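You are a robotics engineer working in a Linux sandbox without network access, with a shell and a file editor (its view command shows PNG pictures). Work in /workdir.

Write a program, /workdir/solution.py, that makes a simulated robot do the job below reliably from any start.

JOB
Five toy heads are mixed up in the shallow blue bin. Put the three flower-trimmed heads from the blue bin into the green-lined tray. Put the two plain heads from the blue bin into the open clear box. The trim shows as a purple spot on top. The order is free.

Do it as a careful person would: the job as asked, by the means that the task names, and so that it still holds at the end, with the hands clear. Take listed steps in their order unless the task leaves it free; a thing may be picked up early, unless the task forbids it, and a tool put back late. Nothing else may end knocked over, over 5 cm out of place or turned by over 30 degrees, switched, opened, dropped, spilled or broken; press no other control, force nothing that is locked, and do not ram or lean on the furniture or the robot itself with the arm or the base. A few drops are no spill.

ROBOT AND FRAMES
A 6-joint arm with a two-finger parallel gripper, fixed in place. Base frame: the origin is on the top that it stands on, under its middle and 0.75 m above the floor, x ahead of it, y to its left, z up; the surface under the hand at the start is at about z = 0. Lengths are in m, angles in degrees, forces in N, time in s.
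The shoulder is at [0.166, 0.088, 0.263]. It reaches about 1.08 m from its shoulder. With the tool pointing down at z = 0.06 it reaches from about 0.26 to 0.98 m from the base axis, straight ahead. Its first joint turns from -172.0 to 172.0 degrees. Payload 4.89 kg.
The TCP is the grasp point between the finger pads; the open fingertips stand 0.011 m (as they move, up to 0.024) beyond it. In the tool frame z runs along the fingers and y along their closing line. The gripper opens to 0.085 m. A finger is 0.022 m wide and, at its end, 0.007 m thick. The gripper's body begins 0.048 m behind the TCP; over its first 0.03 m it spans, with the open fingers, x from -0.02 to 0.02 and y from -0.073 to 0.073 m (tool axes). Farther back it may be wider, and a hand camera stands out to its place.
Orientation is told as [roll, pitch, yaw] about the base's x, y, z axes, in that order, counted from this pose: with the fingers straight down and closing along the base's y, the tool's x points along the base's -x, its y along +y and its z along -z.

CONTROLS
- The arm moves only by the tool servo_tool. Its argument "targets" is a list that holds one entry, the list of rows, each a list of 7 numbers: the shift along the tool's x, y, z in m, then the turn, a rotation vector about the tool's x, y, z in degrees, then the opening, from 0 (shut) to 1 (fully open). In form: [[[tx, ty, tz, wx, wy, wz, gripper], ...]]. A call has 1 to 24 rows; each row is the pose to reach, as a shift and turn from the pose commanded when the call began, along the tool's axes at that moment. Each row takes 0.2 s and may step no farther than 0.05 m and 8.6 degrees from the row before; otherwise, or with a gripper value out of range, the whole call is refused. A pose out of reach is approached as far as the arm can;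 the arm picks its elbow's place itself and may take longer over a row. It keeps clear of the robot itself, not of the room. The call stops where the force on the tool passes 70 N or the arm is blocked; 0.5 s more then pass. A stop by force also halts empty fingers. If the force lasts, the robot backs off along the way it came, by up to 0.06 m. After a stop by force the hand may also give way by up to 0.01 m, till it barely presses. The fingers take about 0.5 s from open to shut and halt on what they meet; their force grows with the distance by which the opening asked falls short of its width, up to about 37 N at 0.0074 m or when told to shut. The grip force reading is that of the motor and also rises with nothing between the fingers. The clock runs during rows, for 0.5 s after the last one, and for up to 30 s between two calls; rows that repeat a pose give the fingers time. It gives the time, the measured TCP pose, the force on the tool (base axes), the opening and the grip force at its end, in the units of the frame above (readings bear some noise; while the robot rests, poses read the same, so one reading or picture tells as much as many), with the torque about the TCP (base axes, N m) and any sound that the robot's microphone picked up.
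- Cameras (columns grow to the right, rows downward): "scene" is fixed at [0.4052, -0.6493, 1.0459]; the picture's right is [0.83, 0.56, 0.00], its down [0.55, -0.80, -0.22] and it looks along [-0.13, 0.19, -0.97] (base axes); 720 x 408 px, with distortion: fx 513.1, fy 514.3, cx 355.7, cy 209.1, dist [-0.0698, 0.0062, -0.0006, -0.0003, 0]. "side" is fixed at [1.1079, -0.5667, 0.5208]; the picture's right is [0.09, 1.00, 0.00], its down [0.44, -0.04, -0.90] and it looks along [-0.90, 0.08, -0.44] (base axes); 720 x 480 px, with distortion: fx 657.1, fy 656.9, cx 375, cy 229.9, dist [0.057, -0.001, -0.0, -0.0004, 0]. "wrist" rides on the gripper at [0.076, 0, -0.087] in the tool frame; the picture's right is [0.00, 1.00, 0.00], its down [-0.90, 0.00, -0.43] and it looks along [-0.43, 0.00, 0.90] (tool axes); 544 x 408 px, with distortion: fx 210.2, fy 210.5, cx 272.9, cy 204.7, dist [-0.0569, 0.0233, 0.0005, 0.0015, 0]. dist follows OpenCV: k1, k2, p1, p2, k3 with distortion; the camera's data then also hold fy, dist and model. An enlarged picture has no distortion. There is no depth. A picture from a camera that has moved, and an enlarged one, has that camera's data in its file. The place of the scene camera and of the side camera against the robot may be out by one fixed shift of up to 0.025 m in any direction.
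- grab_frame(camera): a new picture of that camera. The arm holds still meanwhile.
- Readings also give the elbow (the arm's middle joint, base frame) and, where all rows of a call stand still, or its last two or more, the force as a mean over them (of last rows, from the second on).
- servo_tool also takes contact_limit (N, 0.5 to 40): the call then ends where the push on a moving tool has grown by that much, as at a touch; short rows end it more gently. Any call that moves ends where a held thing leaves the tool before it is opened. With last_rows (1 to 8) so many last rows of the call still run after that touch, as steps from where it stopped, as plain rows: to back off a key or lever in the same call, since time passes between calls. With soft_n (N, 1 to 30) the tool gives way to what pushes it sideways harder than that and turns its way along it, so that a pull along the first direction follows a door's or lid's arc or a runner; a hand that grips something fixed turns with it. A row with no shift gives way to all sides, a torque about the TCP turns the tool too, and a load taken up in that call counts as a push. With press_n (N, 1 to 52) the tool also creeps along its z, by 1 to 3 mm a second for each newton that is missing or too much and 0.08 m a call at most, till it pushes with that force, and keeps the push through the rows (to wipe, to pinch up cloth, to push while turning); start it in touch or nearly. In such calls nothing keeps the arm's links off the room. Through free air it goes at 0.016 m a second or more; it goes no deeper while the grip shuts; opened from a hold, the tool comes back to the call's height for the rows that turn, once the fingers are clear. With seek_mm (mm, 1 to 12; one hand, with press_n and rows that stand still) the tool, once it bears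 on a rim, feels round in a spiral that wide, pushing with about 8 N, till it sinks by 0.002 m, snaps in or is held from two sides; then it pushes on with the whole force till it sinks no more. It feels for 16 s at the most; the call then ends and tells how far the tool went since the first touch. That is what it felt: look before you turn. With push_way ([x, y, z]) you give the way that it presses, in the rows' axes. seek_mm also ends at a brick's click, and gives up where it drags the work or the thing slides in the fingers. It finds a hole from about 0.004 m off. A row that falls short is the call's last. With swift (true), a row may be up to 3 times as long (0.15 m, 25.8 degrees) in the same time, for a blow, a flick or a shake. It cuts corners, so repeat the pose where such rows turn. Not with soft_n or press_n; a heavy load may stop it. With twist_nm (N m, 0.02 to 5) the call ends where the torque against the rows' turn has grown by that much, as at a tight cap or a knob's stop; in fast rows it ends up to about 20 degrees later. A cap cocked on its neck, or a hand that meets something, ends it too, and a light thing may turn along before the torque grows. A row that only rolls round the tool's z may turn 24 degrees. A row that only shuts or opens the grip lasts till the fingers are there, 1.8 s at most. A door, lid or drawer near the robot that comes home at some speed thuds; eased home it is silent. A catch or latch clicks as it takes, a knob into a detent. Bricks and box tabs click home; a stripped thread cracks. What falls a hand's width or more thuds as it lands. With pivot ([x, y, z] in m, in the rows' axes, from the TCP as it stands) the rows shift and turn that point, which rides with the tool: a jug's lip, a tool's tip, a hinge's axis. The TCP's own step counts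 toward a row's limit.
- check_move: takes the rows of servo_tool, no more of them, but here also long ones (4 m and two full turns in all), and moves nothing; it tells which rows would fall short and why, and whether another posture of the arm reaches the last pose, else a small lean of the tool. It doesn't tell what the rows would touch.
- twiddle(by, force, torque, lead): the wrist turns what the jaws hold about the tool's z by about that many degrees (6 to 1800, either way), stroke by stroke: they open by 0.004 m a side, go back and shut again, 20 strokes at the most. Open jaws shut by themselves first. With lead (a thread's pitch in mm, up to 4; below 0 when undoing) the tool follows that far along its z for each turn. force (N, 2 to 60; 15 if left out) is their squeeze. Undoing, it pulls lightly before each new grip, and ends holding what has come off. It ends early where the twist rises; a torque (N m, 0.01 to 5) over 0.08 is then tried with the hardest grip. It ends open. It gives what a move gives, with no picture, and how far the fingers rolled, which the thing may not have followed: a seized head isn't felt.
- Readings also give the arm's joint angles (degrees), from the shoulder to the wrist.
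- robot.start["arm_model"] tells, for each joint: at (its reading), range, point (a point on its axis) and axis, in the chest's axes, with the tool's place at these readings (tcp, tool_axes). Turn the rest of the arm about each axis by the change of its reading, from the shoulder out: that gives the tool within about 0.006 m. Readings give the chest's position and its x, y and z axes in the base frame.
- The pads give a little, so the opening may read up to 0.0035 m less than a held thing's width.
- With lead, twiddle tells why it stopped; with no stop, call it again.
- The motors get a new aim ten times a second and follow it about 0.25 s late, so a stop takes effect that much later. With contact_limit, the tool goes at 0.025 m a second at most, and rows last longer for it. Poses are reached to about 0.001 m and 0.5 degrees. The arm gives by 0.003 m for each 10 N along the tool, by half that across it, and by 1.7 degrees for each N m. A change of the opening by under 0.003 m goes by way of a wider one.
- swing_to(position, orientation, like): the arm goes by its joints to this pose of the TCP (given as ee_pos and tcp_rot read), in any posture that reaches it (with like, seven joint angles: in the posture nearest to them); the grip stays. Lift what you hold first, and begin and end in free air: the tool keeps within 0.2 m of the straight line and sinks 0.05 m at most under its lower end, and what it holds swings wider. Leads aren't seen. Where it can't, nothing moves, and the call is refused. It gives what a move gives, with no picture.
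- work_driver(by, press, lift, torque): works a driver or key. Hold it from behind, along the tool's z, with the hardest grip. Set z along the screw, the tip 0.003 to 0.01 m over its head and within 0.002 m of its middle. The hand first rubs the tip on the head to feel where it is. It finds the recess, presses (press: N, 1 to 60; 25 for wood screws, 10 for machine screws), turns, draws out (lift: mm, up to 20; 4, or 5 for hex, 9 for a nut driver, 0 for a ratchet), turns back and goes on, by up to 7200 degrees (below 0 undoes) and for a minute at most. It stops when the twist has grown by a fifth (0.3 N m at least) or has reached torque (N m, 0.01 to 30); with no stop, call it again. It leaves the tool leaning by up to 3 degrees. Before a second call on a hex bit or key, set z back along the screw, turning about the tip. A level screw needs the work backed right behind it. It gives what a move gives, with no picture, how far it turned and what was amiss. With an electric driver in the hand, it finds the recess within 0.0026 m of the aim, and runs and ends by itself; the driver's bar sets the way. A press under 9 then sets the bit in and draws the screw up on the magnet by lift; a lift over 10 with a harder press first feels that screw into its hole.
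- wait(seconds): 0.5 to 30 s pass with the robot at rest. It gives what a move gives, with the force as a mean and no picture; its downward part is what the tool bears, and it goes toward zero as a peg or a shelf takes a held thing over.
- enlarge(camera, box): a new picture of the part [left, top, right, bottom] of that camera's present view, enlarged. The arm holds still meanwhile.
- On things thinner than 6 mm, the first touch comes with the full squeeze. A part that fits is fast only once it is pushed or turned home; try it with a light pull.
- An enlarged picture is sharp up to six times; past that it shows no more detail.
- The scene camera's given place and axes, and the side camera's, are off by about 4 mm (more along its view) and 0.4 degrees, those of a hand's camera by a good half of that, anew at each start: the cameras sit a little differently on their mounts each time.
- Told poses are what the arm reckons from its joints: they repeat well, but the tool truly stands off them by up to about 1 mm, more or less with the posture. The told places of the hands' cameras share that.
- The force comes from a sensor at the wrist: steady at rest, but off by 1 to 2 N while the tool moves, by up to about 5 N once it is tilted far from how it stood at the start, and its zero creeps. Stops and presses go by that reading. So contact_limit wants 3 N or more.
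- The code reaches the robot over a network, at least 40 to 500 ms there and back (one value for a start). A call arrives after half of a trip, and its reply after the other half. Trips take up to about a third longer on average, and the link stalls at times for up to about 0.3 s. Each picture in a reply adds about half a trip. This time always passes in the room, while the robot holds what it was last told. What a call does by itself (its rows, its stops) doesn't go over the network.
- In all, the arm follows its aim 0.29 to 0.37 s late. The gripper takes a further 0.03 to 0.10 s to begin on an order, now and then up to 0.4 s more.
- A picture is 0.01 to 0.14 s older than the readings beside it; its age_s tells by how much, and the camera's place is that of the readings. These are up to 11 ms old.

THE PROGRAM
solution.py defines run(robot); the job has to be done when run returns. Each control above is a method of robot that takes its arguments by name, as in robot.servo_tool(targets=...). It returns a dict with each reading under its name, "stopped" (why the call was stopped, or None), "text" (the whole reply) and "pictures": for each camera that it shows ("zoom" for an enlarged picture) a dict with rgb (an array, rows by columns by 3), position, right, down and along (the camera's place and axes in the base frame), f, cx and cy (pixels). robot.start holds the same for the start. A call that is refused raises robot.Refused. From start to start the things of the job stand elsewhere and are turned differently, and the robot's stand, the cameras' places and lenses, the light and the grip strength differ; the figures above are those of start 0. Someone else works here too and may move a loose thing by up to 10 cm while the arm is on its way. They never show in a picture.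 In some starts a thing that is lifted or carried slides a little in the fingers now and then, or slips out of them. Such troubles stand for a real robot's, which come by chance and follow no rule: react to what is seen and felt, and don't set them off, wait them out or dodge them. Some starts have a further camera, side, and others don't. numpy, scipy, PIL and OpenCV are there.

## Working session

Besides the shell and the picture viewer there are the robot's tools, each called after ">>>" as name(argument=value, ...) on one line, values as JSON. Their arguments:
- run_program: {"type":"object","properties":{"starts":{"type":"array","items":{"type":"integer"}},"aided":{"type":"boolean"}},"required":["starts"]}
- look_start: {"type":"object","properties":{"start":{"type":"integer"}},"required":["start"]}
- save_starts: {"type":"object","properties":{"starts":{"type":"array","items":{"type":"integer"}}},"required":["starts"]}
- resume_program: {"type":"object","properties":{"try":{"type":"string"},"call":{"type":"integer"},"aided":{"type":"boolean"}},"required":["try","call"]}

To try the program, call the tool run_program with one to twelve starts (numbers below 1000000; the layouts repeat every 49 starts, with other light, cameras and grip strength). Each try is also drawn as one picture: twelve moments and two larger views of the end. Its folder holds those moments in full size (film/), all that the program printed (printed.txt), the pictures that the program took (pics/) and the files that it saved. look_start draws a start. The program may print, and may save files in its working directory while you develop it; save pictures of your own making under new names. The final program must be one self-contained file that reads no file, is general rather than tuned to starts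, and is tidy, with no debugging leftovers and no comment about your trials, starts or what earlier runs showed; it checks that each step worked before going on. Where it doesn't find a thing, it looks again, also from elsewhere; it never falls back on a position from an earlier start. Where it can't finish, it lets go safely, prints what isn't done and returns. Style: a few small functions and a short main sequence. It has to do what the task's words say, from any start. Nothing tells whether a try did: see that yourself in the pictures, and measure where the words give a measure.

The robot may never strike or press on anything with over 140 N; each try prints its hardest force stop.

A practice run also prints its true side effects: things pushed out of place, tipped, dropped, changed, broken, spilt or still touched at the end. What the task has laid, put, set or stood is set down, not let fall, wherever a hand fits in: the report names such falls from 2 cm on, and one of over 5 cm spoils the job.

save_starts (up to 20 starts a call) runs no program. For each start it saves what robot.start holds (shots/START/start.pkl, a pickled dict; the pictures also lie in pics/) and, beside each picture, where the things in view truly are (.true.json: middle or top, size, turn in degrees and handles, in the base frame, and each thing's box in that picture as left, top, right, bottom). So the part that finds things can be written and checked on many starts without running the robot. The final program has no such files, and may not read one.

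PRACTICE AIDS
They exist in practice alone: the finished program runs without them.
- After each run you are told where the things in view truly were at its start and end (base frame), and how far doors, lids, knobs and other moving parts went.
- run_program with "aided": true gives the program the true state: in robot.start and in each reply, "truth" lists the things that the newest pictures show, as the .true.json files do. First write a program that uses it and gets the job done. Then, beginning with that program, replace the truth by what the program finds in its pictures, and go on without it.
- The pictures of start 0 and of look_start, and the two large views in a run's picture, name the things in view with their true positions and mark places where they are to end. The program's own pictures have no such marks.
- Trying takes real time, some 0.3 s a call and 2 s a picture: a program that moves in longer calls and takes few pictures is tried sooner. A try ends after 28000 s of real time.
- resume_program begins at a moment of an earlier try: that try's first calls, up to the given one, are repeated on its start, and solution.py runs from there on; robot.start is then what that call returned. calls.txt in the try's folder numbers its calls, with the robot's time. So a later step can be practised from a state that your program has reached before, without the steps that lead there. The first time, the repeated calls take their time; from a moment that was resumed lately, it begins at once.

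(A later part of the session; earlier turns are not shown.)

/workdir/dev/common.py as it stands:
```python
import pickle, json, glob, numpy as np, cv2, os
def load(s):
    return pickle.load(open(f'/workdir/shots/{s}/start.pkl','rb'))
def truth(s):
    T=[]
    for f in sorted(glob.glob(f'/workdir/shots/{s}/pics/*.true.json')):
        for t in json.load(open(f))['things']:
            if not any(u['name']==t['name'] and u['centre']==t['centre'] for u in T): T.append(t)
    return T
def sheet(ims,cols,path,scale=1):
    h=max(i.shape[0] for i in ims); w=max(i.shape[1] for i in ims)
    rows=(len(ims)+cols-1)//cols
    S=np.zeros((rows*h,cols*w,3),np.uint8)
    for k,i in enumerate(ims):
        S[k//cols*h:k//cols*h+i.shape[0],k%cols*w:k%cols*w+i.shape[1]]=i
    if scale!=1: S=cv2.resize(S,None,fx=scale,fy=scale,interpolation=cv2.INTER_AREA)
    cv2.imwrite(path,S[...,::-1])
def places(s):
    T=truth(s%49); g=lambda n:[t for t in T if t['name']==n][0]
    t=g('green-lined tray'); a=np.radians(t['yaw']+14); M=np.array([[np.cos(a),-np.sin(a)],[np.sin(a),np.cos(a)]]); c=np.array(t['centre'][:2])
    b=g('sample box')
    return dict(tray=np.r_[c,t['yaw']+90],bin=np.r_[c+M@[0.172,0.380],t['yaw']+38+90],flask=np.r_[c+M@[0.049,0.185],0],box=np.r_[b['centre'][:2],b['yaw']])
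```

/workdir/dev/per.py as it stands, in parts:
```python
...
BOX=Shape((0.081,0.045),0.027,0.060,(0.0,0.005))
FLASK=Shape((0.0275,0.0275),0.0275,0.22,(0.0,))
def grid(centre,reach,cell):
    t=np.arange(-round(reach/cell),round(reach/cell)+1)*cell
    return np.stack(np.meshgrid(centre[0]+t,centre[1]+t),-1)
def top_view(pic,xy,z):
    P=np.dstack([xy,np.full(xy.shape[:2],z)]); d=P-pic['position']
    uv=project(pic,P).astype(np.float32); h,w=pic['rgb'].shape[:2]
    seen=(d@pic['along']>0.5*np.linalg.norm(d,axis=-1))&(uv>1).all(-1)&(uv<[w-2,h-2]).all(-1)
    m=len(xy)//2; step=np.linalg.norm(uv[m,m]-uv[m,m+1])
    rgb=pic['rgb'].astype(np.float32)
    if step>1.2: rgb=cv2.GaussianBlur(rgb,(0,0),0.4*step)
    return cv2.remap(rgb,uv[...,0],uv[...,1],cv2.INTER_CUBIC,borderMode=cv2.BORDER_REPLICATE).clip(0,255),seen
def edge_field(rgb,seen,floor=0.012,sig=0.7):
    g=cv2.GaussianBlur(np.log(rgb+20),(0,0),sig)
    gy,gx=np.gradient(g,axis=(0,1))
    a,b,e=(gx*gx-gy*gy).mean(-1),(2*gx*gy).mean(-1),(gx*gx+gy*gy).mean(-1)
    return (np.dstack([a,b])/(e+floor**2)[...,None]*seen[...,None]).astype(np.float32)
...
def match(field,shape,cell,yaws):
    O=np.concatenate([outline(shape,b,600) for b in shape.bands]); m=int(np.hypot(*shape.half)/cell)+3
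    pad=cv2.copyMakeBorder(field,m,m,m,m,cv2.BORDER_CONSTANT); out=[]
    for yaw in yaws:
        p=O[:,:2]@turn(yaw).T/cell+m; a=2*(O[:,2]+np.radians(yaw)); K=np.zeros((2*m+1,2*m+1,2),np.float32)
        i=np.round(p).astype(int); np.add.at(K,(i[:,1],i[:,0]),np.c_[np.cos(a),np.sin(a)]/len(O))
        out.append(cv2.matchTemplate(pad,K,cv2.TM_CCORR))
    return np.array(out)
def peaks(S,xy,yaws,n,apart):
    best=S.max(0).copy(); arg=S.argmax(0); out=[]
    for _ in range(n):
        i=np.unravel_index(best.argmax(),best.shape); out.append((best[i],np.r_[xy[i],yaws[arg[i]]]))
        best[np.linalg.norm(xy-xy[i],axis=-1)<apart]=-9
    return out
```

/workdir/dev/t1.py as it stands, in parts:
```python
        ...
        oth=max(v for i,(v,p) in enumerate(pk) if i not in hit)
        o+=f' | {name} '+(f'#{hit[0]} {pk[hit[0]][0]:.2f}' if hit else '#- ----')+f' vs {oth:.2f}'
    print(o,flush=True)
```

>>> run_program(starts=[1,3,4,5,6,8,9,12,18,21,22,24], aided=true)

```text
start 1: the program ran to its end; ended at 16 s after 22 calls; force stops 0; side effects: none; picture: runs/005_start1/film.png
truly, at the start (base frame, m): flower-trimmed head middle [0.932, -0.293, 0.016], turned -46.0 degrees; green-lined tray middle [0.586, -0.413, 0.013], turned -59.0 degrees; flower-trimmed head middle [1.033, -0.203, 0.015], turned -46.0 degrees; flower-trimmed head middle [1.003, -0.278, 0.016], turned -45.0 degrees; plain toy head middle [0.974, -0.352, 0.013], turned -45.0 degrees; sample box middle [0.821, 0.008, 0.03], turned -21.0 degrees; plain toy head middle [0.962, -0.218, 0.014], turned -45.0 degrees; bear cub figure middle [0.409, -0.186, 0.053], turned -149.0 degrees; bear cub figure middle [0.417, -0.157, 0.047], turned 4.0 degrees; bear cub figure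 middle [0.498, -0.2, 0.048], turned 3.0 degrees; bear cub figure middle [0.45, -0.147, 0.041], turned -30.0 degrees; bear cub figure middle [0.465, -0.162, 0.038], turned 123.0 degrees; bear cub figure middle [0.421, -0.113, 0.042], turned -31.0 degrees; bear cub figure middle [0.418, -0.092, 0.043], turned 123.0 degrees; bear cub figure middle [0.442, -0.189, 0.04], turned -31.0 degrees; bear cub figure middle [0.449, -0.095, 0.04], turned 80.0 degrees
truly, at the end (base frame, m): flower-trimmed head middle [0.932, -0.293, 0.016], turned -46.0 degrees; green-lined tray middle [0.586, -0.413, 0.013], turned -59.0 degrees; flower-trimmed head middle [1.033, -0.203, 0.015], turned -46.0 degrees; flower-trimmed head middle [1.003, -0.278, 0.016], turned -45.0 degrees; plain toy head middle [0.974, -0.352, 0.013], turned -45.0 degrees; sample box middle [0.821, 0.008, 0.03], turned -21.0 degrees; plain toy head middle [0.962, -0.218, 0.014], turned -45.0 degrees; bench scale middle [0.633, 0.124, 0.009], turned 135.0 degrees; bench scale tare button middle [0.655, 0.224, 0.019], slid to -0.0 (shut 0.0, open 0.002); tyre bag middle [0.739, -0.164, 0.025]; flask lid middle [0.751, -0.316, 0.197], turned -45.0 degrees; shallow bin middle [0.976, -0.265, 0.039], turned -21.0 degrees
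truly, parts that move: bench scale tare button slides from 0 (shut) to 2 (open) mm: -0 at the start, -0 to -0 on the way, -0 at the end
[('flower-trimmed head', [0.932, -0.293, 0.016]), ('green-lined tray', [0.586, -0.413, 0.013]), ('flower-trimmed head', [1.033, -0.203, 0.015]), ('flower-trimmed head', [1.003, -0.278, 0.016]), ('plain toy head', [0.974, -0.352, 0.013]), ('sample box', [0.821, 0.008, 0.03]), ('plain toy head', [0.962, -0.218, 0.014])]

start 3: the program ran to its end; ended at 17 s after 22 calls; force stops 0; side effects: none; picture: runs/005_start3/film.png
truly, at the start (base frame, m): flower-trimmed head middle [0.932, -0.293, 0.016], turned -46.0 degrees; green-lined tray middle [0.586, -0.413, 0.013], turned -59.0 degrees; flower-trimmed head middle [1.033, -0.203, 0.015], turned -46.0 degrees; flower-trimmed head middle [1.003, -0.278, 0.016], turned -45.0 degrees; plain toy head middle [0.974, -0.352, 0.013], turned -45.0 degrees; sample box middle [0.899, 0.027, 0.03], turned -54.0 degrees; plain toy head middle [0.962, -0.218, 0.014], turned -45.0 degrees; bear cub figure middle [0.366, -0.276, 0.047], turned 126.0 degrees; bear cub figure middle [0.347, -0.326, 0.043], turned -104.0 degrees; bear cub figure middle [0.374, -0.294, 0.042], turned 48.0 degrees; bear cub figure middle [0.317, -0.325, 0.039], turned -136.0 degrees; crate middle [0.347, -0.23, 0.06], turned -44.0 degrees; bear cub figure middle [0.302, -0.256, 0.047], turned 53.0 degrees; bear cub figure middle [0.302, -0.306, 0.041], turned -50.0 degrees; bear cub figure middle [0.351, -0.266, 0.04], turned 134.0 degrees; bear cub figure middle [0.365, -0.238, 0.047], turned -82.0 degrees
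truly, at the end (base frame, m): flower-trimmed head middle [0.932, -0.293, 0.016], turned -46.0 degrees; green-lined tray middle [0.586, -0.413, 0.013], turned -59.0 degrees; flower-trimmed head middle [1.033, -0.203, 0.015], turned -46.0 degrees; flower-trimmed head middle [1.003, -0.278, 0.016], turned -45.0 degrees; plain toy head middle [0.974, -0.352, 0.013], turned -45.0 degrees; sample box middle [0.899, 0.027, 0.03], turned -54.0 degrees; plain toy head middle [0.962, -0.218, 0.014], turned -45.0 degrees; bench scale middle [0.633, 0.124, 0.009], turned 135.0 degrees; bench scale tare button middle [0.655, 0.224, 0.019], slid to -0.0 (shut 0.0, open 0.002); tyre bag middle [0.739, -0.164, 0.025]; flask lid middle [0.751, -0.316, 0.197], turned -45.0 degrees; shallow bin middle [0.976, -0.265, 0.039], turned -21.0 degrees
truly, parts that move: bench scale tare button slides from 0 (shut) to 2 (open) mm: -0 at the start, -0 to -0 on the way, -0 at the end
[('flower-trimmed head', [0.932, -0.293, 0.016]), ('green-lined tray', [0.586, -0.413, 0.013]), ('flower-trimmed head', [1.033, -0.203, 0.015]), ('flower-trimmed head', [1.003, -0.278, 0.016]), ('plain toy head', [0.974, -0.352, 0.013]), ('sample box', [0.899, 0.027, 0.03]), ('plain toy head', [0.962, -0.218, 0.014])]

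start 4: the program ran to its end; ended at 15 s after 22 calls; force stops 0; side effects: none; picture: runs/005_start4/film.png
truly, at the start (base frame, m): flower-trimmed head middle [0.516, -0.398, 0.016], turned -1.0 degrees; green-lined tray middle [0.356, -0.728, 0.013], turned -14.0 degrees; flower-trimmed head middle [0.524, -0.264, 0.015], turned -1.0 degrees; flower-trimmed head middle [0.556, -0.337, 0.016], turned 0.0 degrees; plain toy head middle [0.587, -0.411, 0.013], turned 0.0 degrees; sample box middle [0.239, -0.291, 0.03], turned 138.0 degrees; plain toy head middle [0.485, -0.324, 0.014], turned 0.0 degrees; flask lid middle [0.405, -0.543, 0.197], turned 0.0 degrees; vacuum flask middle [0.405, -0.543, 0.1], turned 0.0 degrees; bear cub figure middle [0.144, -0.64, 0.048], turned 48.0 degrees; flower-trimmed head middle [0.295, -0.588, 0.015], turned -118.0 degrees; flower-trimmed head middle [0.313, -0.582, 0.016], turned -37.0 degrees; bear cub figure middle [0.119, -0.612, 0.036], turned -140.0 degrees; bear cub figure middle [0.154, -0.629, 0.026], turned 42.0 degrees; bear cub figure middle [0.147, -0.651, 0.035], turned 137.0 degrees; tyre bag middle [0.288, -0.443, 0.025]
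truly, at the end (base frame, m): flower-trimmed head middle [0.516, -0.398, 0.016], turned -1.0 degrees; green-lined tray middle [0.356, -0.728, 0.013], turned -14.0 degrees; flower-trimmed head middle [0.524, -0.264, 0.015], turned -1.0 degrees; flower-trimmed head middle [0.556, -0.337, 0.016], turned 0.0 degrees; plain toy head middle [0.587, -0.411, 0.013], turned 0.0 degrees; sample box middle [0.239, -0.291, 0.03], turned 138.0 degrees; plain toy head middle [0.485, -0.324, 0.014], turned 0.0 degrees; flask lid middle [0.405, -0.543, 0.197], turned 0.0 degrees; tyre bag middle [0.288, -0.443, 0.025]; vacuum flask middle [0.405, -0.543, 0.1], turned 0.0 degrees; shallow bin middle [0.528, -0.348, 0.039], turned 24.0 degrees; liner sheet middle [0.538, -0.343, 0.013], its own corners [[0.5, -0.503, 0.005], [0.664, -0.431, 0.054], [0.559, -0.192, 0.052], [0.396, -0.263, 0.005]], 93% lying open; flower-trimmed head middle [0.313, -0.582, 0.016], turned -37.0 degrees; plastic flower middle [0.449, -0.529, 0.002], turned 16.0 degrees; bench scale middle [0.01, -0.315, 0.009], turned 180.0 degrees; flower-trimmed head middle [0.295, -0.588, 0.015], turned -118.0 degrees
[('flower-trimmed head', [0.516, -0.398, 0.016]), ('green-lined tray', [0.356, -0.728, 0.013]), ('flower-trimmed head', [0.524, -0.264, 0.015]), ('flower-trimmed head', [0.556, -0.337, 0.016]), ('plain toy head', [0.587, -0.411, 0.013]), ('sample box', [0.239, -0.291, 0.03]), ('plain toy head', [0.485, -0.324, 0.014])]

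start 5: the program ran to its end; ended at 19 s after 22 calls; force stops 0; side effects: none; picture: runs/005_start5/film.png
truly, at the start (base frame, m): flower-trimmed head middle [0.932, -0.293, 0.016], turned -46.0 degrees; green-lined tray middle [0.586, -0.413, 0.013], turned -59.0 degrees; flower-trimmed head middle [1.033, -0.203, 0.015], turned -46.0 degrees; flower-trimmed head middle [1.003, -0.278, 0.016], turned -45.0 degrees; plain toy head middle [0.974, -0.352, 0.013], turned -45.0 degrees; sample box middle [0.856, 0.019, 0.03], turned -119.0 degrees; plain toy head middle [0.962, -0.218, 0.014], turned -45.0 degrees; flask lid middle [0.751, -0.316, 0.197], turned -45.0 degrees; bear cub figure middle [0.498, -0.2, 0.048], turned 3.0 degrees; bear cub figure middle [0.5, -0.164, 0.036], turned 175.0 degrees; bear cub figure middle [0.482, -0.172, 0.035], turned -20.0 degrees; bear cub figure middle [0.465, -0.162, 0.038], turned 123.0 degrees; bear cub figure middle [0.45, -0.147, 0.041], turned -30.0 degrees; bear cub figure middle [0.492, -0.21, 0.035], turned 92.0 degrees; bear cub figure middle [0.487, -0.146, 0.031], turned -59.0 degrees; bear cub figure middle [0.51, -0.152, 0.027], turned -70.0 degrees
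truly, at the end (base frame, m): flower-trimmed head middle [0.932, -0.293, 0.016], turned -46.0 degrees; green-lined tray middle [0.586, -0.413, 0.013], turned -59.0 degrees; flower-trimmed head middle [1.033, -0.203, 0.015], turned -46.0 degrees; flower-trimmed head middle [1.003, -0.278, 0.016], turned -45.0 degrees; plain toy head middle [0.974, -0.352, 0.013], turned -45.0 degrees; sample box middle [0.856, 0.019, 0.03], turned -119.0 degrees; plain toy head middle [0.962, -0.218, 0.014], turned -45.0 degrees; bench scale middle [0.633, 0.124, 0.009], turned 135.0 degrees; bench scale tare button middle [0.655, 0.224, 0.019], slid to -0.0 (shut 0.0, open 0.002); tyre bag middle [0.739, -0.164, 0.025]; flask lid middle [0.751, -0.316, 0.197], turned -45.0 degrees; shallow bin middle [0.976, -0.265, 0.039], turned -21.0 degrees
truly, parts that move: bench scale tare button slides from 0 (shut) to 2 (open) mm: -0 at the start, -0 to -0 on the way, -0 at the end
[('flower-trimmed head', [0.932, -0.293, 0.016]), ('green-lined tray', [0.586, -0.413, 0.013]), ('flower-trimmed head', [1.033, -0.203, 0.015]), ('flower-trimmed head', [1.003, -0.278, 0.016]), ('plain toy head', [0.974, -0.352, 0.013]), ('sample box', [0.856, 0.019, 0.03]), ('plain toy head', [0.962, -0.218, 0.014])]

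start 6: the program ran to its end; ended at 13 s after 22 calls; force stops 0; side effects: none; picture: runs/005_start6/film.png
truly, at the start (base frame, m): flower-trimmed head middle [0.516, -0.398, 0.016], turned -1.0 degrees; green-lined tray middle [0.356, -0.728, 0.013], turned -14.0 degrees; flower-trimmed head middle [0.524, -0.264, 0.015], turned -1.0 degrees; flower-trimmed head middle [0.556, -0.337, 0.016], turned 0.0 degrees; plain toy head middle [0.587, -0.411, 0.013], turned 0.0 degrees; sample box middle [0.241, -0.296, 0.03], turned -129.0 degrees; plain toy head middle [0.485, -0.324, 0.014], turned 0.0 degrees; flask lid middle [0.405, -0.543, 0.197], turned 0.0 degrees; vacuum flask middle [0.405, -0.543, 0.1], turned 0.0 degrees; tyre bag middle [0.288, -0.443, 0.025]; flower-trimmed head middle [0.313, -0.582, 0.016], turned -37.0 degrees; flower-trimmed head middle [0.295, -0.588, 0.015], turned -118.0 degrees; flower-trimmed head middle [0.352, -0.591, 0.013], turned -16.0 degrees; shallow bin middle [0.528, -0.348, 0.039], turned 24.0 degrees; flower-trimmed head middle [0.375, -0.595, 0.017], turned -155.0 degrees; plastic flower middle [0.449, -0.529, 0.002], turned 16.0 degrees
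truly, at the end (base frame, m): flower-trimmed head middle [0.516, -0.398, 0.016], turned -1.0 degrees; green-lined tray middle [0.356, -0.728, 0.013], turned -14.0 degrees; flower-trimmed head middle [0.524, -0.264, 0.015], turned -1.0 degrees; flower-trimmed head middle [0.556, -0.337, 0.016], turned 0.0 degrees; plain toy head middle [0.587, -0.411, 0.013], turned 0.0 degrees; sample box middle [0.241, -0.296, 0.03], turned -129.0 degrees; plain toy head middle [0.485, -0.324, 0.014], turned 0.0 degrees; flask lid middle [0.405, -0.543, 0.197], turned 0.0 degrees; tyre bag middle [0.288, -0.443, 0.025]; vacuum flask middle [0.405, -0.543, 0.1], turned 0.0 degrees; shallow bin middle [0.528, -0.348, 0.039], turned 24.0 degrees; liner sheet middle [0.538, -0.343, 0.013], its own corners [[0.5, -0.503, 0.005], [0.664, -0.431, 0.054], [0.559, -0.192, 0.052], [0.396, -0.263, 0.005]], 93% lying open; flower-trimmed head middle [0.313, -0.582, 0.016], turned -37.0 degrees; plastic flower middle [0.449, -0.529, 0.002], turned 16.0 degrees; flower-trimmed head middle [0.295, -0.588, 0.015], turned -118.0 degrees; bench scale middle [0.01, -0.315, 0.009], turned 180.0 degrees
[('flower-trimmed head', [0.516, -0.398, 0.016]), ('green-lined tray', [0.356, -0.728, 0.013]), ('flower-trimmed head', [0.524, -0.264, 0.015]), ('flower-trimmed head', [0.556, -0.337, 0.016]), ('plain toy head', [0.587, -0.411, 0.013]), ('sample box', [0.241, -0.296, 0.03]), ('plain toy head', [0.485, -0.324, 0.014])]

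start 8: the program ran to its end; ended at 17 s after 22 calls; force stops 0; side effects: none; picture: runs/005_start8/film.png
truly, at the start (base frame, m): flower-trimmed head middle [0.516, -0.398, 0.016], turned -1.0 degrees; green-lined tray middle [0.356, -0.728, 0.013], turned -14.0 degrees; flower-trimmed head middle [0.524, -0.264, 0.015], turned -1.0 degrees; flower-trimmed head middle [0.556, -0.337, 0.016], turned 0.0 degrees; plain toy head middle [0.587, -0.411, 0.013], turned 0.0 degrees; sample box middle [0.197, -0.301, 0.03], turned 47.0 degrees; plain toy head middle [0.485, -0.324, 0.014], turned 0.0 degrees; bear cub figure middle [0.144, -0.64, 0.048], turned 48.0 degrees; bear cub figure middle [0.119, -0.612, 0.036], turned -140.0 degrees; bear cub figure middle [0.113, -0.631, 0.035], turned 25.0 degrees; flask lid middle [0.405, -0.543, 0.197], turned 0.0 degrees; bear cub figure middle [0.094, -0.636, 0.038], turned 168.0 degrees; bear cub figure middle [0.119, -0.597, 0.027], turned -25.0 degrees; bear cub figure middle [0.097, -0.609, 0.031], turned -14.0 degrees; bear cub figure middle [0.072, -0.636, 0.041], turned 15.0 degrees; bear cub figure middle [0.147, -0.651, 0.035], turned 137.0 degrees
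truly, at the end (base frame, m): flower-trimmed head middle [0.516, -0.398, 0.016], turned -1.0 degrees; green-lined tray middle [0.356, -0.728, 0.013], turned -14.0 degrees; flower-trimmed head middle [0.524, -0.264, 0.015], turned -1.0 degrees; flower-trimmed head middle [0.556, -0.337, 0.016], turned 0.0 degrees; plain toy head middle [0.587, -0.411, 0.013], turned 0.0 degrees; sample box middle [0.197, -0.301, 0.03], turned 47.0 degrees; plain toy head middle [0.485, -0.324, 0.014], turned 0.0 degrees; flask lid middle [0.405, -0.543, 0.197], turned 0.0 degrees; tyre bag middle [0.288, -0.443, 0.025]; vacuum flask middle [0.405, -0.543, 0.1], turned 0.0 degrees; shallow bin middle [0.528, -0.348, 0.039], turned 24.0 degrees; bench scale middle [0.01, -0.315, 0.009], turned 180.0 degrees; liner sheet middle [0.538, -0.343, 0.013], its own corners [[0.5, -0.503, 0.005], [0.664, -0.431, 0.054], [0.559, -0.192, 0.052], [0.396, -0.263, 0.005]], 93% lying open; flower-trimmed head middle [0.313, -0.582, 0.016], turned -37.0 degrees; flower-trimmed head middle [0.295, -0.588, 0.015], turned -118.0 degrees; flower-trimmed head middle [0.352, -0.591, 0.013], turned -16.0 degrees
truly, parts that move: bench scale tare button slides from 0 (shut) to 2 (open) mm: -0 at the start, -0 to -0 on the way, -0 at the end
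[('flower-trimmed head', [0.516, -0.398, 0.016]), ('green-lined tray', [0.356, -0.728, 0.013]), ('flower-trimmed head', [0.524, -0.264, 0.015]), ('flower-trimmed head', [0.556, -0.337, 0.016]), ('plain toy head', [0.587, -0.411, 0.013]), ('sample box', [0.197, -0.301, 0.03]), ('plain toy head', [0.485, -0.324, 0.014])]

start 9: the program ran to its end; ended at 17 s after 22 calls; force stops 0; side effects: none; picture: runs/005_start9/film.png
truly, at the start (base frame, m): flower-trimmed head middle [0.516, -0.398, 0.016], turned -1.0 degrees; green-lined tray middle [0.356, -0.728, 0.013], turned -14.0 degrees; flower-trimmed head middle [0.524, -0.264, 0.015], turned -1.0 degrees; flower-trimmed head middle [0.556, -0.337, 0.016], turned 0.0 degrees; plain toy head middle [0.587, -0.411, 0.013], turned 0.0 degrees; sample box middle [0.163, -0.405, 0.03], turned 95.0 degrees; plain toy head middle [0.485, -0.324, 0.014], turned 0.0 degrees; shallow bin middle [0.528, -0.348, 0.039], turned 24.0 degrees; liner sheet middle [0.538, -0.343, 0.013], its own corners [[0.5, -0.503, 0.005], [0.664, -0.431, 0.054], [0.559, -0.192, 0.052], [0.396, -0.263, 0.005]], 93% lying open
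truly, at the end (base frame, m): flower-trimmed head middle [0.516, -0.398, 0.016], turned -1.0 degrees; green-lined tray middle [0.356, -0.728, 0.013], turned -14.0 degrees; flower-trimmed head middle [0.524, -0.264, 0.015], turned -1.0 degrees; flower-trimmed head middle [0.556, -0.337, 0.016], turned 0.0 degrees; plain toy head middle [0.587, -0.411, 0.013], turned 0.0 degrees; sample box middle [0.163, -0.405, 0.03], turned 95.0 degrees; plain toy head middle [0.485, -0.324, 0.014], turned 0.0 degrees; flask lid middle [0.405, -0.543, 0.197], turned 0.0 degrees; tyre bag middle [0.288, -0.443, 0.025]; vacuum flask middle [0.405, -0.543, 0.1], turned 0.0 degrees; flower-trimmed head middle [0.313, -0.582, 0.016], turned -37.0 degrees; flower-trimmed head middle [0.295, -0.588, 0.015], turned -118.0 degrees; bear cub figure middle [0.119, -0.597, 0.027], turned -25.0 degrees; bear cub figure middle [0.119, -0.612, 0.036], turned -140.0 degrees; bear cub figure middle [0.144, -0.64, 0.048], turned 48.0 degrees; bear cub figure middle [0.139, -0.596, 0.015], turned -90.0 degrees
[('flower-trimmed head', [0.516, -0.398, 0.016]), ('green-lined tray', [0.356, -0.728, 0.013]), ('flower-trimmed head', [0.524, -0.264, 0.015]), ('flower-trimmed head', [0.556, -0.337, 0.016]), ('plain toy head', [0.587, -0.411, 0.013]), ('sample box', [0.163, -0.405, 0.03]), ('plain toy head', [0.485, -0.324, 0.014])]

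start 12: the program ran to its end; ended at 19 s after 22 calls; force stops 0; side effects: none; picture: runs/005_start12/film.png
truly, at the start (base frame, m): flower-trimmed head middle [0.932, -0.293, 0.016], turned -46.0 degrees; green-lined tray middle [0.586, -0.413, 0.013], turned -59.0 degrees; flower-trimmed head middle [1.033, -0.203, 0.015], turned -46.0 degrees; flower-trimmed head middle [1.003, -0.278, 0.016], turned -45.0 degrees; plain toy head middle [0.974, -0.352, 0.013], turned -45.0 degrees; sample box middle [0.885, 0.014, 0.03], turned -180.0 degrees; plain toy head middle [0.962, -0.218, 0.014], turned -45.0 degrees; crate middle [0.347, -0.23, 0.06], turned -44.0 degrees; bear cub figure middle [0.366, -0.276, 0.047], turned 126.0 degrees; bear cub figure middle [0.333, -0.203, 0.057], turned 152.0 degrees; bear cub figure middle [0.365, -0.238, 0.047], turned -82.0 degrees; bear cub figure middle [0.302, -0.256, 0.047], turned 53.0 degrees; bear cub figure middle [0.351, -0.266, 0.04], turned 134.0 degrees; bear cub figure middle [0.374, -0.294, 0.042], turned 48.0 degrees; bear cub figure middle [0.347, -0.326, 0.043], turned -104.0 degrees; bear cub figure middle [0.309, -0.233, 0.046], turned 39.0 degrees
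truly, at the end (base frame, m): flower-trimmed head middle [0.932, -0.293, 0.016], turned -46.0 degrees; green-lined tray middle [0.586, -0.413, 0.013], turned -59.0 degrees; flower-trimmed head middle [1.033, -0.203, 0.015], turned -46.0 degrees; flower-trimmed head middle [1.003, -0.278, 0.016], turned -45.0 degrees; plain toy head middle [0.974, -0.352, 0.013], turned -45.0 degrees; sample box middle [0.885, 0.014, 0.03], turned -180.0 degrees; plain toy head middle [0.962, -0.218, 0.014], turned -45.0 degrees; bench scale middle [0.633, 0.124, 0.009], turned 135.0 degrees; tyre bag middle [0.739, -0.164, 0.025]; bench scale tare button middle [0.655, 0.224, 0.019], slid to -0.0 (shut 0.0, open 0.002); flask lid middle [0.751, -0.316, 0.197], turned -45.0 degrees; shallow bin middle [0.976, -0.265, 0.039], turned -21.0 degrees
truly, parts that move: bench scale tare button slides from 0 (shut) to 2 (open) mm: -0 at the start, -0 to -0 on the way, -0 at the end
[('flower-trimmed head', [0.932, -0.293, 0.016]), ('green-lined tray', [0.586, -0.413, 0.013]), ('flower-trimmed head', [1.033, -0.203, 0.015]), ('flower-trimmed head', [1.003, -0.278, 0.016]), ('plain toy head', [0.974, -0.352, 0.013]), ('sample box', [0.885, 0.014, 0.03]), ('plain toy head', [0.962, -0.218, 0.014])]

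start 18: the program ran to its end; ended at 16 s after 22 calls; force stops 0; side effects: none; picture: runs/005_start18/film.png
truly, at the start (base frame, m): flower-trimmed head middle [0.932, -0.293, 0.016], turned -46.0 degrees; green-lined tray middle [0.586, -0.413, 0.013], turned -59.0 degrees; flower-trimmed head middle [1.033, -0.203, 0.015], turned -46.0 degrees; flower-trimmed head middle [1.003, -0.278, 0.016], turned -45.0 degrees; plain toy head middle [0.974, -0.352, 0.013], turned -45.0 degrees; sample box middle [0.836, 0.055, 0.03], turned 165.0 degrees; plain toy head middle [0.962, -0.218, 0.014], turned -45.0 degrees; desk fan vanes middle [0.433, 0.33, 0.265], turned to 0.0 degrees (shut 0.0, open 180.0); bear cub figure middle [0.429, -0.075, 0.042], turned 73.0 degrees; bear cub figure middle [0.449, -0.095, 0.04], turned 80.0 degrees; bear cub figure middle [0.396, -0.061, 0.035], turned 5.0 degrees; bear cub figure middle [0.418, -0.092, 0.043], turned 123.0 degrees; bear cub figure middle [0.405, -0.054, 0.023], turned 104.0 degrees; bench scale middle [0.633, 0.124, 0.009], turned 135.0 degrees; bear cub figure middle [0.381, -0.055, 0.025], turned 86.0 degrees; bear cub figure middle [0.435, -0.086, 0.024], turned -177.0 degrees
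truly, at the end (base frame, m): flower-trimmed head middle [0.932, -0.293, 0.016], turned -46.0 degrees; green-lined tray middle [0.586, -0.413, 0.013], turned -59.0 degrees; flower-trimmed head middle [1.033, -0.203, 0.015], turned -46.0 degrees; flower-trimmed head middle [1.003, -0.278, 0.016], turned -45.0 degrees; plain toy head middle [0.974, -0.352, 0.013], turned -45.0 degrees; sample box middle [0.836, 0.055, 0.03], turned 165.0 degrees; plain toy head middle [0.962, -0.218, 0.014], turned -45.0 degrees; bench scale tare button middle [0.655, 0.224, 0.019], slid to -0.0 (shut 0.0, open 0.002); bench scale middle [0.633, 0.124, 0.009], turned 135.0 degrees; tyre bag middle [0.739, -0.164, 0.025]
truly, parts that move: desk fan vanes turns from 0 (shut) to 180 (open) degrees: 0 at the start, 0 to 0 on the way, 0 at the end; bench scale tare button slides from 0 (shut) to 2 (open) mm: -0 at the start, -0 to -0 on the way, -0 at the end
[('flower-trimmed head', [0.932, -0.293, 0.016]), ('green-lined tray', [0.586, -0.413, 0.013]), ('flower-trimmed head', [1.033, -0.203, 0.015]), ('flower-trimmed head', [1.003, -0.278, 0.016]), ('plain toy head', [0.974, -0.352, 0.013]), ('sample box', [0.836, 0.055, 0.03]), ('plain toy head', [0.962, -0.218, 0.014])]

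start 21: the program ran to its end; ended at 16 s after 22 calls; force stops 0; side effects: none; picture: runs/005_start21/film.png
truly, at the start (base frame, m): flower-trimmed head middle [0.466, -0.348, 0.016], turned -1.0 degrees; green-lined tray middle [0.306, -0.678, 0.013], turned -14.0 degrees; flower-trimmed head middle [0.474, -0.214, 0.015], turned -1.0 degrees; flower-trimmed head middle [0.506, -0.287, 0.016], turned 0.0 degrees; plain toy head middle [0.537, -0.361, 0.013], turned 0.0 degrees; sample box middle [0.191, -0.274, 0.03], turned -6.0 degrees; plain toy head middle [0.435, -0.274, 0.014], turned 0.0 degrees; flask lid middle [0.355, -0.493, 0.197], turned 0.0 degrees; vacuum flask middle [0.355, -0.493, 0.1], turned 0.0 degrees; flower-trimmed head middle [0.383, -0.554, 0.029], turned -70.0 degrees; flower-trimmed head middle [0.325, -0.545, 0.017], turned -155.0 degrees; flower-trimmed head middle [0.347, -0.55, 0.015], turned -70.0 degrees; flower-trimmed head middle [0.302, -0.541, 0.013], turned -16.0 degrees; flower-trimmed head middle [0.263, -0.532, 0.016], turned -37.0 degrees; tyre bag middle [0.238, -0.393, 0.025]; flower-trimmed head middle [0.368, -0.559, 0.016], turned -58.0 degrees
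truly, at the end (base frame, m): flower-trimmed head middle [0.466, -0.348, 0.016], turned -1.0 degrees; green-lined tray middle [0.306, -0.678, 0.013], turned -14.0 degrees; flower-trimmed head middle [0.474, -0.214, 0.015], turned -1.0 degrees; flower-trimmed head middle [0.506, -0.287, 0.016], turned 0.0 degrees; plain toy head middle [0.537, -0.361, 0.013], turned 0.0 degrees; sample box middle [0.191, -0.274, 0.03], turned -6.0 degrees; plain toy head middle [0.435, -0.274, 0.014], turned 0.0 degrees; flask lid middle [0.355, -0.493, 0.197], turned 0.0 degrees; tyre bag middle [0.238, -0.393, 0.025]; vacuum flask middle [0.355, -0.493, 0.1], turned 0.0 degrees; shallow bin middle [0.478, -0.298, 0.039], turned 24.0 degrees; liner sheet middle [0.488, -0.293, 0.013], its own corners [[0.45, -0.453, 0.005], [0.614, -0.381, 0.054], [0.509, -0.142, 0.052], [0.346, -0.213, 0.005]], 93% lying open; flower-trimmed head middle [0.263, -0.532, 0.016], turned -37.0 degrees; plastic flower middle [0.399, -0.479, 0.002], turned 16.0 degrees; flower-trimmed head middle [0.245, -0.538, 0.015], turned -118.0 degrees; flower-trimmed head middle [0.302, -0.541, 0.013], turned -16.0 degrees
[('flower-trimmed head', [0.466, -0.348, 0.016]), ('green-lined tray', [0.306, -0.678, 0.013]), ('flower-trimmed head', [0.474, -0.214, 0.015]), ('flower-trimmed head', [0.506, -0.287, 0.016]), ('plain toy head', [0.537, -0.361, 0.013]), ('sample box', [0.191, -0.274, 0.03]), ('plain toy head', [0.435, -0.274, 0.014])]

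start 22: the program ran to its end; ended at 19 s after 22 calls; force stops 0; side effects: none; picture: runs/005_start22/film.png
truly, at the start (base frame, m): flower-trimmed head middle [0.516, -0.348, 0.016], turned -1.0 degrees; green-lined tray middle [0.356, -0.678, 0.013], turned -14.0 degrees; flower-trimmed head middle [0.524, -0.214, 0.015], turned -1.0 degrees; flower-trimmed head middle [0.556, -0.287, 0.016], turned 0.0 degrees; plain toy head middle [0.587, -0.361, 0.013], turned 0.0 degrees; sample box middle [0.257, -0.246, 0.03], turned -8.0 degrees; plain toy head middle [0.485, -0.274, 0.014], turned 0.0 degrees; flask lid middle [0.405, -0.493, 0.197], turned 0.0 degrees; tyre bag middle [0.288, -0.393, 0.025]; vacuum flask middle [0.405, -0.493, 0.1], turned 0.0 degrees; flower-trimmed head middle [0.313, -0.532, 0.016], turned -37.0 degrees; shallow bin middle [0.528, -0.298, 0.039], turned 24.0 degrees; flower-trimmed head middle [0.295, -0.538, 0.015], turned -118.0 degrees; flower-trimmed head middle [0.352, -0.541, 0.013], turned -16.0 degrees; flower-trimmed head middle [0.375, -0.545, 0.017], turned -155.0 degrees; flower-trimmed head middle [0.32, -0.559, 0.016], turned 19.0 degrees
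truly, at the end (base frame, m): flower-trimmed head middle [0.516, -0.348, 0.016], turned -1.0 degrees; green-lined tray middle [0.356, -0.678, 0.013], turned -14.0 degrees; flower-trimmed head middle [0.524, -0.214, 0.015], turned -1.0 degrees; flower-trimmed head middle [0.556, -0.287, 0.016], turned 0.0 degrees; plain toy head middle [0.587, -0.361, 0.013], turned 0.0 degrees; sample box middle [0.257, -0.246, 0.03], turned -8.0 degrees; plain toy head middle [0.485, -0.274, 0.014], turned 0.0 degrees; flask lid middle [0.405, -0.493, 0.197], turned 0.0 degrees; tyre bag middle [0.288, -0.393, 0.025]; shallow bin middle [0.528, -0.298, 0.039], turned 24.0 degrees; vacuum flask middle [0.405, -0.493, 0.1], turned 0.0 degrees; liner sheet middle [0.538, -0.293, 0.013], its own corners [[0.5, -0.453, 0.005], [0.664, -0.381, 0.054], [0.559, -0.142, 0.052], [0.396, -0.213, 0.005]], 93% lying open; flower-trimmed head middle [0.313, -0.532, 0.016], turned -37.0 degrees; flower-trimmed head middle [0.295, -0.538, 0.015], turned -118.0 degrees; flower-trimmed head middle [0.352, -0.541, 0.013], turned -16.0 degrees; bench scale middle [0.01, -0.265, 0.009], turned 180.0 degrees
[('flower-trimmed head', [0.516, -0.348, 0.016]), ('green-lined tray', [0.356, -0.678, 0.013]), ('flower-trimmed head', [0.524, -0.214, 0.015]), ('flower-trimmed head', [0.556, -0.287, 0.016]), ('plain toy head', [0.587, -0.361, 0.013]), ('sample box', [0.257, -0.246, 0.03]), ('plain toy head', [0.485, -0.274, 0.014])]

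start 24: the program ran to its end; ended at 15 s after 22 calls; force stops 0; side effects: none; picture: runs/005_start24/film.png
truly, at the start (base frame, m): flower-trimmed head middle [0.466, -0.398, 0.016], turned -1.0 degrees; green-lined tray middle [0.306, -0.728, 0.013], turned -14.0 degrees; flower-trimmed head middle [0.474, -0.264, 0.015], turned -1.0 degrees; flower-trimmed head middle [0.506, -0.337, 0.016], turned 0.0 degrees; plain toy head middle [0.537, -0.411, 0.013], turned 0.0 degrees; sample box middle [0.111, -0.39, 0.03], turned 95.0 degrees; plain toy head middle [0.435, -0.324, 0.014], turned 0.0 degrees; flask lid middle [0.355, -0.543, 0.197], turned 0.0 degrees; vacuum flask middle [0.355, -0.543, 0.1], turned 0.0 degrees; tyre bag middle [0.238, -0.443, 0.025]; flower-trimmed head middle [0.263, -0.582, 0.016], turned -37.0 degrees; flower-trimmed head middle [0.302, -0.591, 0.013], turned -16.0 degrees; flower-trimmed head middle [0.245, -0.588, 0.015], turned -118.0 degrees; flower-trimmed head middle [0.325, -0.595, 0.017], turned -155.0 degrees; flower-trimmed head middle [0.27, -0.609, 0.016], turned 19.0 degrees; flower-trimmed head middle [0.347, -0.6, 0.015], turned -70.0 degrees
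truly, at the end (base frame, m): flower-trimmed head middle [0.466, -0.398, 0.016], turned -1.0 degrees; green-lined tray middle [0.306, -0.728, 0.013], turned -14.0 degrees; flower-trimmed head middle [0.474, -0.264, 0.015], turned -1.0 degrees; flower-trimmed head middle [0.506, -0.337, 0.016], turned 0.0 degrees; plain toy head middle [0.537, -0.411, 0.013], turned 0.0 degrees; sample box middle [0.111, -0.39, 0.03], turned 95.0 degrees; plain toy head middle [0.435, -0.324, 0.014], turned 0.0 degrees; flask lid middle [0.355, -0.543, 0.197], turned 0.0 degrees; tyre bag middle [0.238, -0.443, 0.025]; vacuum flask middle [0.355, -0.543, 0.1], turned 0.0 degrees; flower-trimmed head middle [0.263, -0.582, 0.016], turned -37.0 degrees; flower-trimmed head middle [0.245, -0.588, 0.015], turned -118.0 degrees; bear cub figure middle [0.069, -0.597, 0.027], turned -25.0 degrees; bear cub figure middle [0.069, -0.612, 0.036], turned -140.0 degrees; bear cub figure middle [0.094, -0.64, 0.048], turned 48.0 degrees; bear cub figure middle [0.089, -0.596, 0.015], turned -90.0 degrees
[('flower-trimmed head', [0.466, -0.398, 0.016]), ('green-lined tray', [0.306, -0.728, 0.013]), ('flower-trimmed head', [0.474, -0.264, 0.015]), ('flower-trimmed head', [0.506, -0.337, 0.016]), ('plain toy head', [0.537, -0.411, 0.013]), ('sample box', [0.111, -0.39, 0.03]), ('plain toy head', [0.435, -0.324, 0.014])]
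```

```bash
cd /workdir/dev; ls ../runs; cat > t2.py <<'E'
from common import *
from per import *
import sys,time
S_=[1, 3, 4, 5, 6, 8, 9, 12, 18, 21, 22, 24]
def rep(S,xy,yaws,t,tol):
    pk=peaks(S,xy,yaws,8,0.04)
    hit=[i for i,(v,p) in enumerate(pk) if np.linalg.norm(p[:2]-t[:2])<tol]
    oth=max(v for i,(v,p) in enumerate(pk) if i not in hit)
    return (f'#{hit[0]} {pk[hit[0]][0]:.2f} e{1000*np.linalg.norm(pk[hit[0]][1][:2]-t[:2]):2.0f}' if hit else '#- ---- ---')+f' vs {oth:.2f}'
if __name__=='__main__':
  for s in S_:
    L=dict(pickle.load(open(f'../runs/005_start{s}/log.pkl','rb'))); T=places(s)
    for name,sh,st in (('box',BOX,3),('flask',FLASK,180)):
        o=f'{s:2d} {name:5s}'; yaws=np.arange(0,180,st)
        cell=0.0015; xy=grid(T['bin'][:2],0.5,cell)
        for tl in 'AB':
            F=sum(edge_field(*top_view(L[f'tile{tl}{i}'],xy,sh.top)) for i in range(4))
            o+=' | '+rep(match(F,sh,cell,yaws),xy,yaws,T[name],0.035)
        cell=0.001; xy=grid(T[name][:2],0.18,cell); yaws=np.arange(0,180,min(st,2) if st<180 else 180)
        F=[edge_field(*top_view(L[f'{name}{i}'],xy,sh.top)) for i in range(2)]
        for f in (F[0],F[1],(F[0]+F[1])/2): o+=' | '+rep(match(f,sh,cell,yaws),xy,yaws,T[name],0.012)
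        print(o,flush=True)
E
time python3 t2.py; python3 -c "
from common import *
ims=[]
for s in [1,5,8,18]:
    L=dict(pickle.load(open(f'../runs/005_start{s}/log.pkl','rb')))
    ims+=[L[k]['rgb'] for k in ('bin','flask0','tray','box0')]
sheet(ims,4,'d.png',0.8)"
```

```text
004_start0
004_start2
005_start1
005_start12
005_start18
005_start21
005_start22
005_start24
005_start3
005_start4
005_start5
005_start6
005_start8
005_start9
 1 box   | #0 0.53 e17 vs 0.50 | #0 0.53 e17 vs 0.50 | #0 0.56 e 3 vs 0.40 | #0 0.61 e 2 vs 0.44 | #0 0.58 e 3 vs 0.28
 1 flask | #0 0.63 e20 vs 0.59 | #0 0.63 e18 vs 0.59 | #1 0.64 e 1 vs 0.77 | #1 0.73 e 3 vs 0.85 | #0 0.66 e 3 vs 0.39
 3 box   | #0 0.63 e18 vs 0.58 | #0 0.63 e18 vs 0.57 | #0 0.63 e 1 vs 0.42 | #0 0.68 e 1 vs 0.42 | #0 0.63 e 1 vs 0.29
 3 flask | #0 0.60 e21 vs 0.55 | #0 0.60 e21 vs 0.60 | #1 0.74 e 0 vs 0.81 | #1 0.81 e 2 vs 0.86 | #0 0.74 e 0 vs 0.41
 4 box   | #0 0.62 e11 vs 0.54 | #0 0.61 e11 vs 0.54 | #0 0.65 e 2 vs 0.35 | #0 0.61 e 2 vs 0.35 | #0 0.57 e 2 vs 0.28
 4 flask | #0 0.73 e14 vs 0.59 | #0 0.72 e14 vs 0.58 | #2 0.41 e 5 vs 0.74 | #1 0.70 e 2 vs 0.78 | #0 0.47 e 3 vs 0.38
 5 box   | #0 0.65 e29 vs 0.51 | #0 0.65 e29 vs 0.51 | #0 0.64 e 3 vs 0.37 | #0 0.59 e 1 vs 0.38 | #0 0.60 e 2 vs 0.28
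 5 flask | #0 0.79 e30 vs 0.70 | #0 0.79 e30 vs 0.70 | #1 0.63 e 0 vs 0.78 | #1 0.69 e 2 vs 0.85 | #0 0.63 e 0 vs 0.41
 6 box   | #0 0.67 e31 vs 0.57 | #0 0.68 e31 vs 0.58 | #0 0.71 e 4 vs 0.40 | #0 0.71 e 4 vs 0.38 | #0 0.68 e 4 vs 0.32
 6 flask | #3 0.56 e27 vs 0.59 | #0 0.59 e27 vs 0.55 | #1 0.51 e 4 vs 0.66 | #0 0.72 e 4 vs 0.68 | #0 0.62 e 4 vs 0.32
 8 box   | #3 0.53 e15 vs 0.55 | #2 0.53 e15 vs 0.55 | #0 0.66 e 2 vs 0.37 | #0 0.64 e 1 vs 0.36 | #0 0.64 e 2 vs 0.29
 8 flask | #0 0.60 e18 vs 0.60 | #1 0.59 e18 vs 0.60 | #1 0.41 e 1 vs 0.74 | #1 0.72 e 1 vs 0.79 | #0 0.54 e 1 vs 0.40
 9 box   | #0 0.64 e15 vs 0.55 | #0 0.59 e15 vs 0.54 | #0 0.66 e 4 vs 0.40 | #0 0.61 e 7 vs 0.42 | #0 0.60 e 3 vs 0.30
 9 flask | #0 0.64 e14 vs 0.61 | #0 0.65 e12 vs 0.61 | #1 0.41 e 3 vs 0.74 | #1 0.70 e 3 vs 0.79 | #0 0.52 e 3 vs 0.34
12 box   | #0 0.65 e21 vs 0.55 | #0 0.67 e21 vs 0.55 | #0 0.64 e 1 vs 0.37 | #0 0.61 e 1 vs 0.36 | #0 0.62 e 1 vs 0.30
12 flask | #0 0.60 e20 vs 0.56 | #0 0.58 e20 vs 0.56 | #1 0.62 e 0 vs 0.75 | #1 0.72 e 2 vs 0.83 | #0 0.64 e 0 vs 0.39
18 box   | #0 0.55 e13 vs 0.52 | #0 0.55 e13 vs 0.53 | #0 0.62 e 1 vs 0.37 | #0 0.60 e 1 vs 0.40 | #0 0.59 e 1 vs 0.27
18 flask | #1 0.61 e11 vs 0.62 | #1 0.62 e11 vs 0.63 | #1 0.58 e 1 vs 0.77 | #1 0.68 e 1 vs 0.85 | #0 0.60 e 2 vs 0.40
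21 box   | #0 0.58 e24 vs 0.54 | #0 0.69 e26 vs 0.55 | #0 0.67 e 3 vs 0.47 | #0 0.66 e 2 vs 0.40 | #0 0.65 e 2 vs 0.30
21 flask | #- ---- --- vs 0.58 | #7 0.47 e28 vs 0.53 | #1 0.42 e 2 vs 0.74 | #1 0.67 e 2 vs 0.80 | #0 0.50 e 2 vs 0.39
22 box   | #- ---- --- vs 0.53 | #7 0.46 e34 vs 0.53 | #0 0.77 e 4 vs 0.37 | #0 0.75 e 3 vs 0.43 | #0 0.76 e 3 vs 0.33
22 flask | #0 0.66 e31 vs 0.60 | #0 0.64 e31 vs 0.59 | #1 0.56 e 3 vs 0.70 | #0 0.75 e 3 vs 0.74 | #0 0.64 e 2 vs 0.36
24 box   | #- ---- --- vs 0.59 | #6 0.53 e31 vs 0.59 | #0 0.64 e 3 vs 0.40 | #0 0.64 e 4 vs 0.44 | #0 0.63 e 3 vs 0.33
24 flask | #0 0.75 e28 vs 0.59 | #0 0.71 e28 vs 0.59 | #1 0.46 e 4 vs 0.73 | #1 0.75 e 4 vs 0.81 | #0 0.60 e 4 vs 0.38
real	2m17.042s
user	2m4.506s
sys	0m8.734s
```

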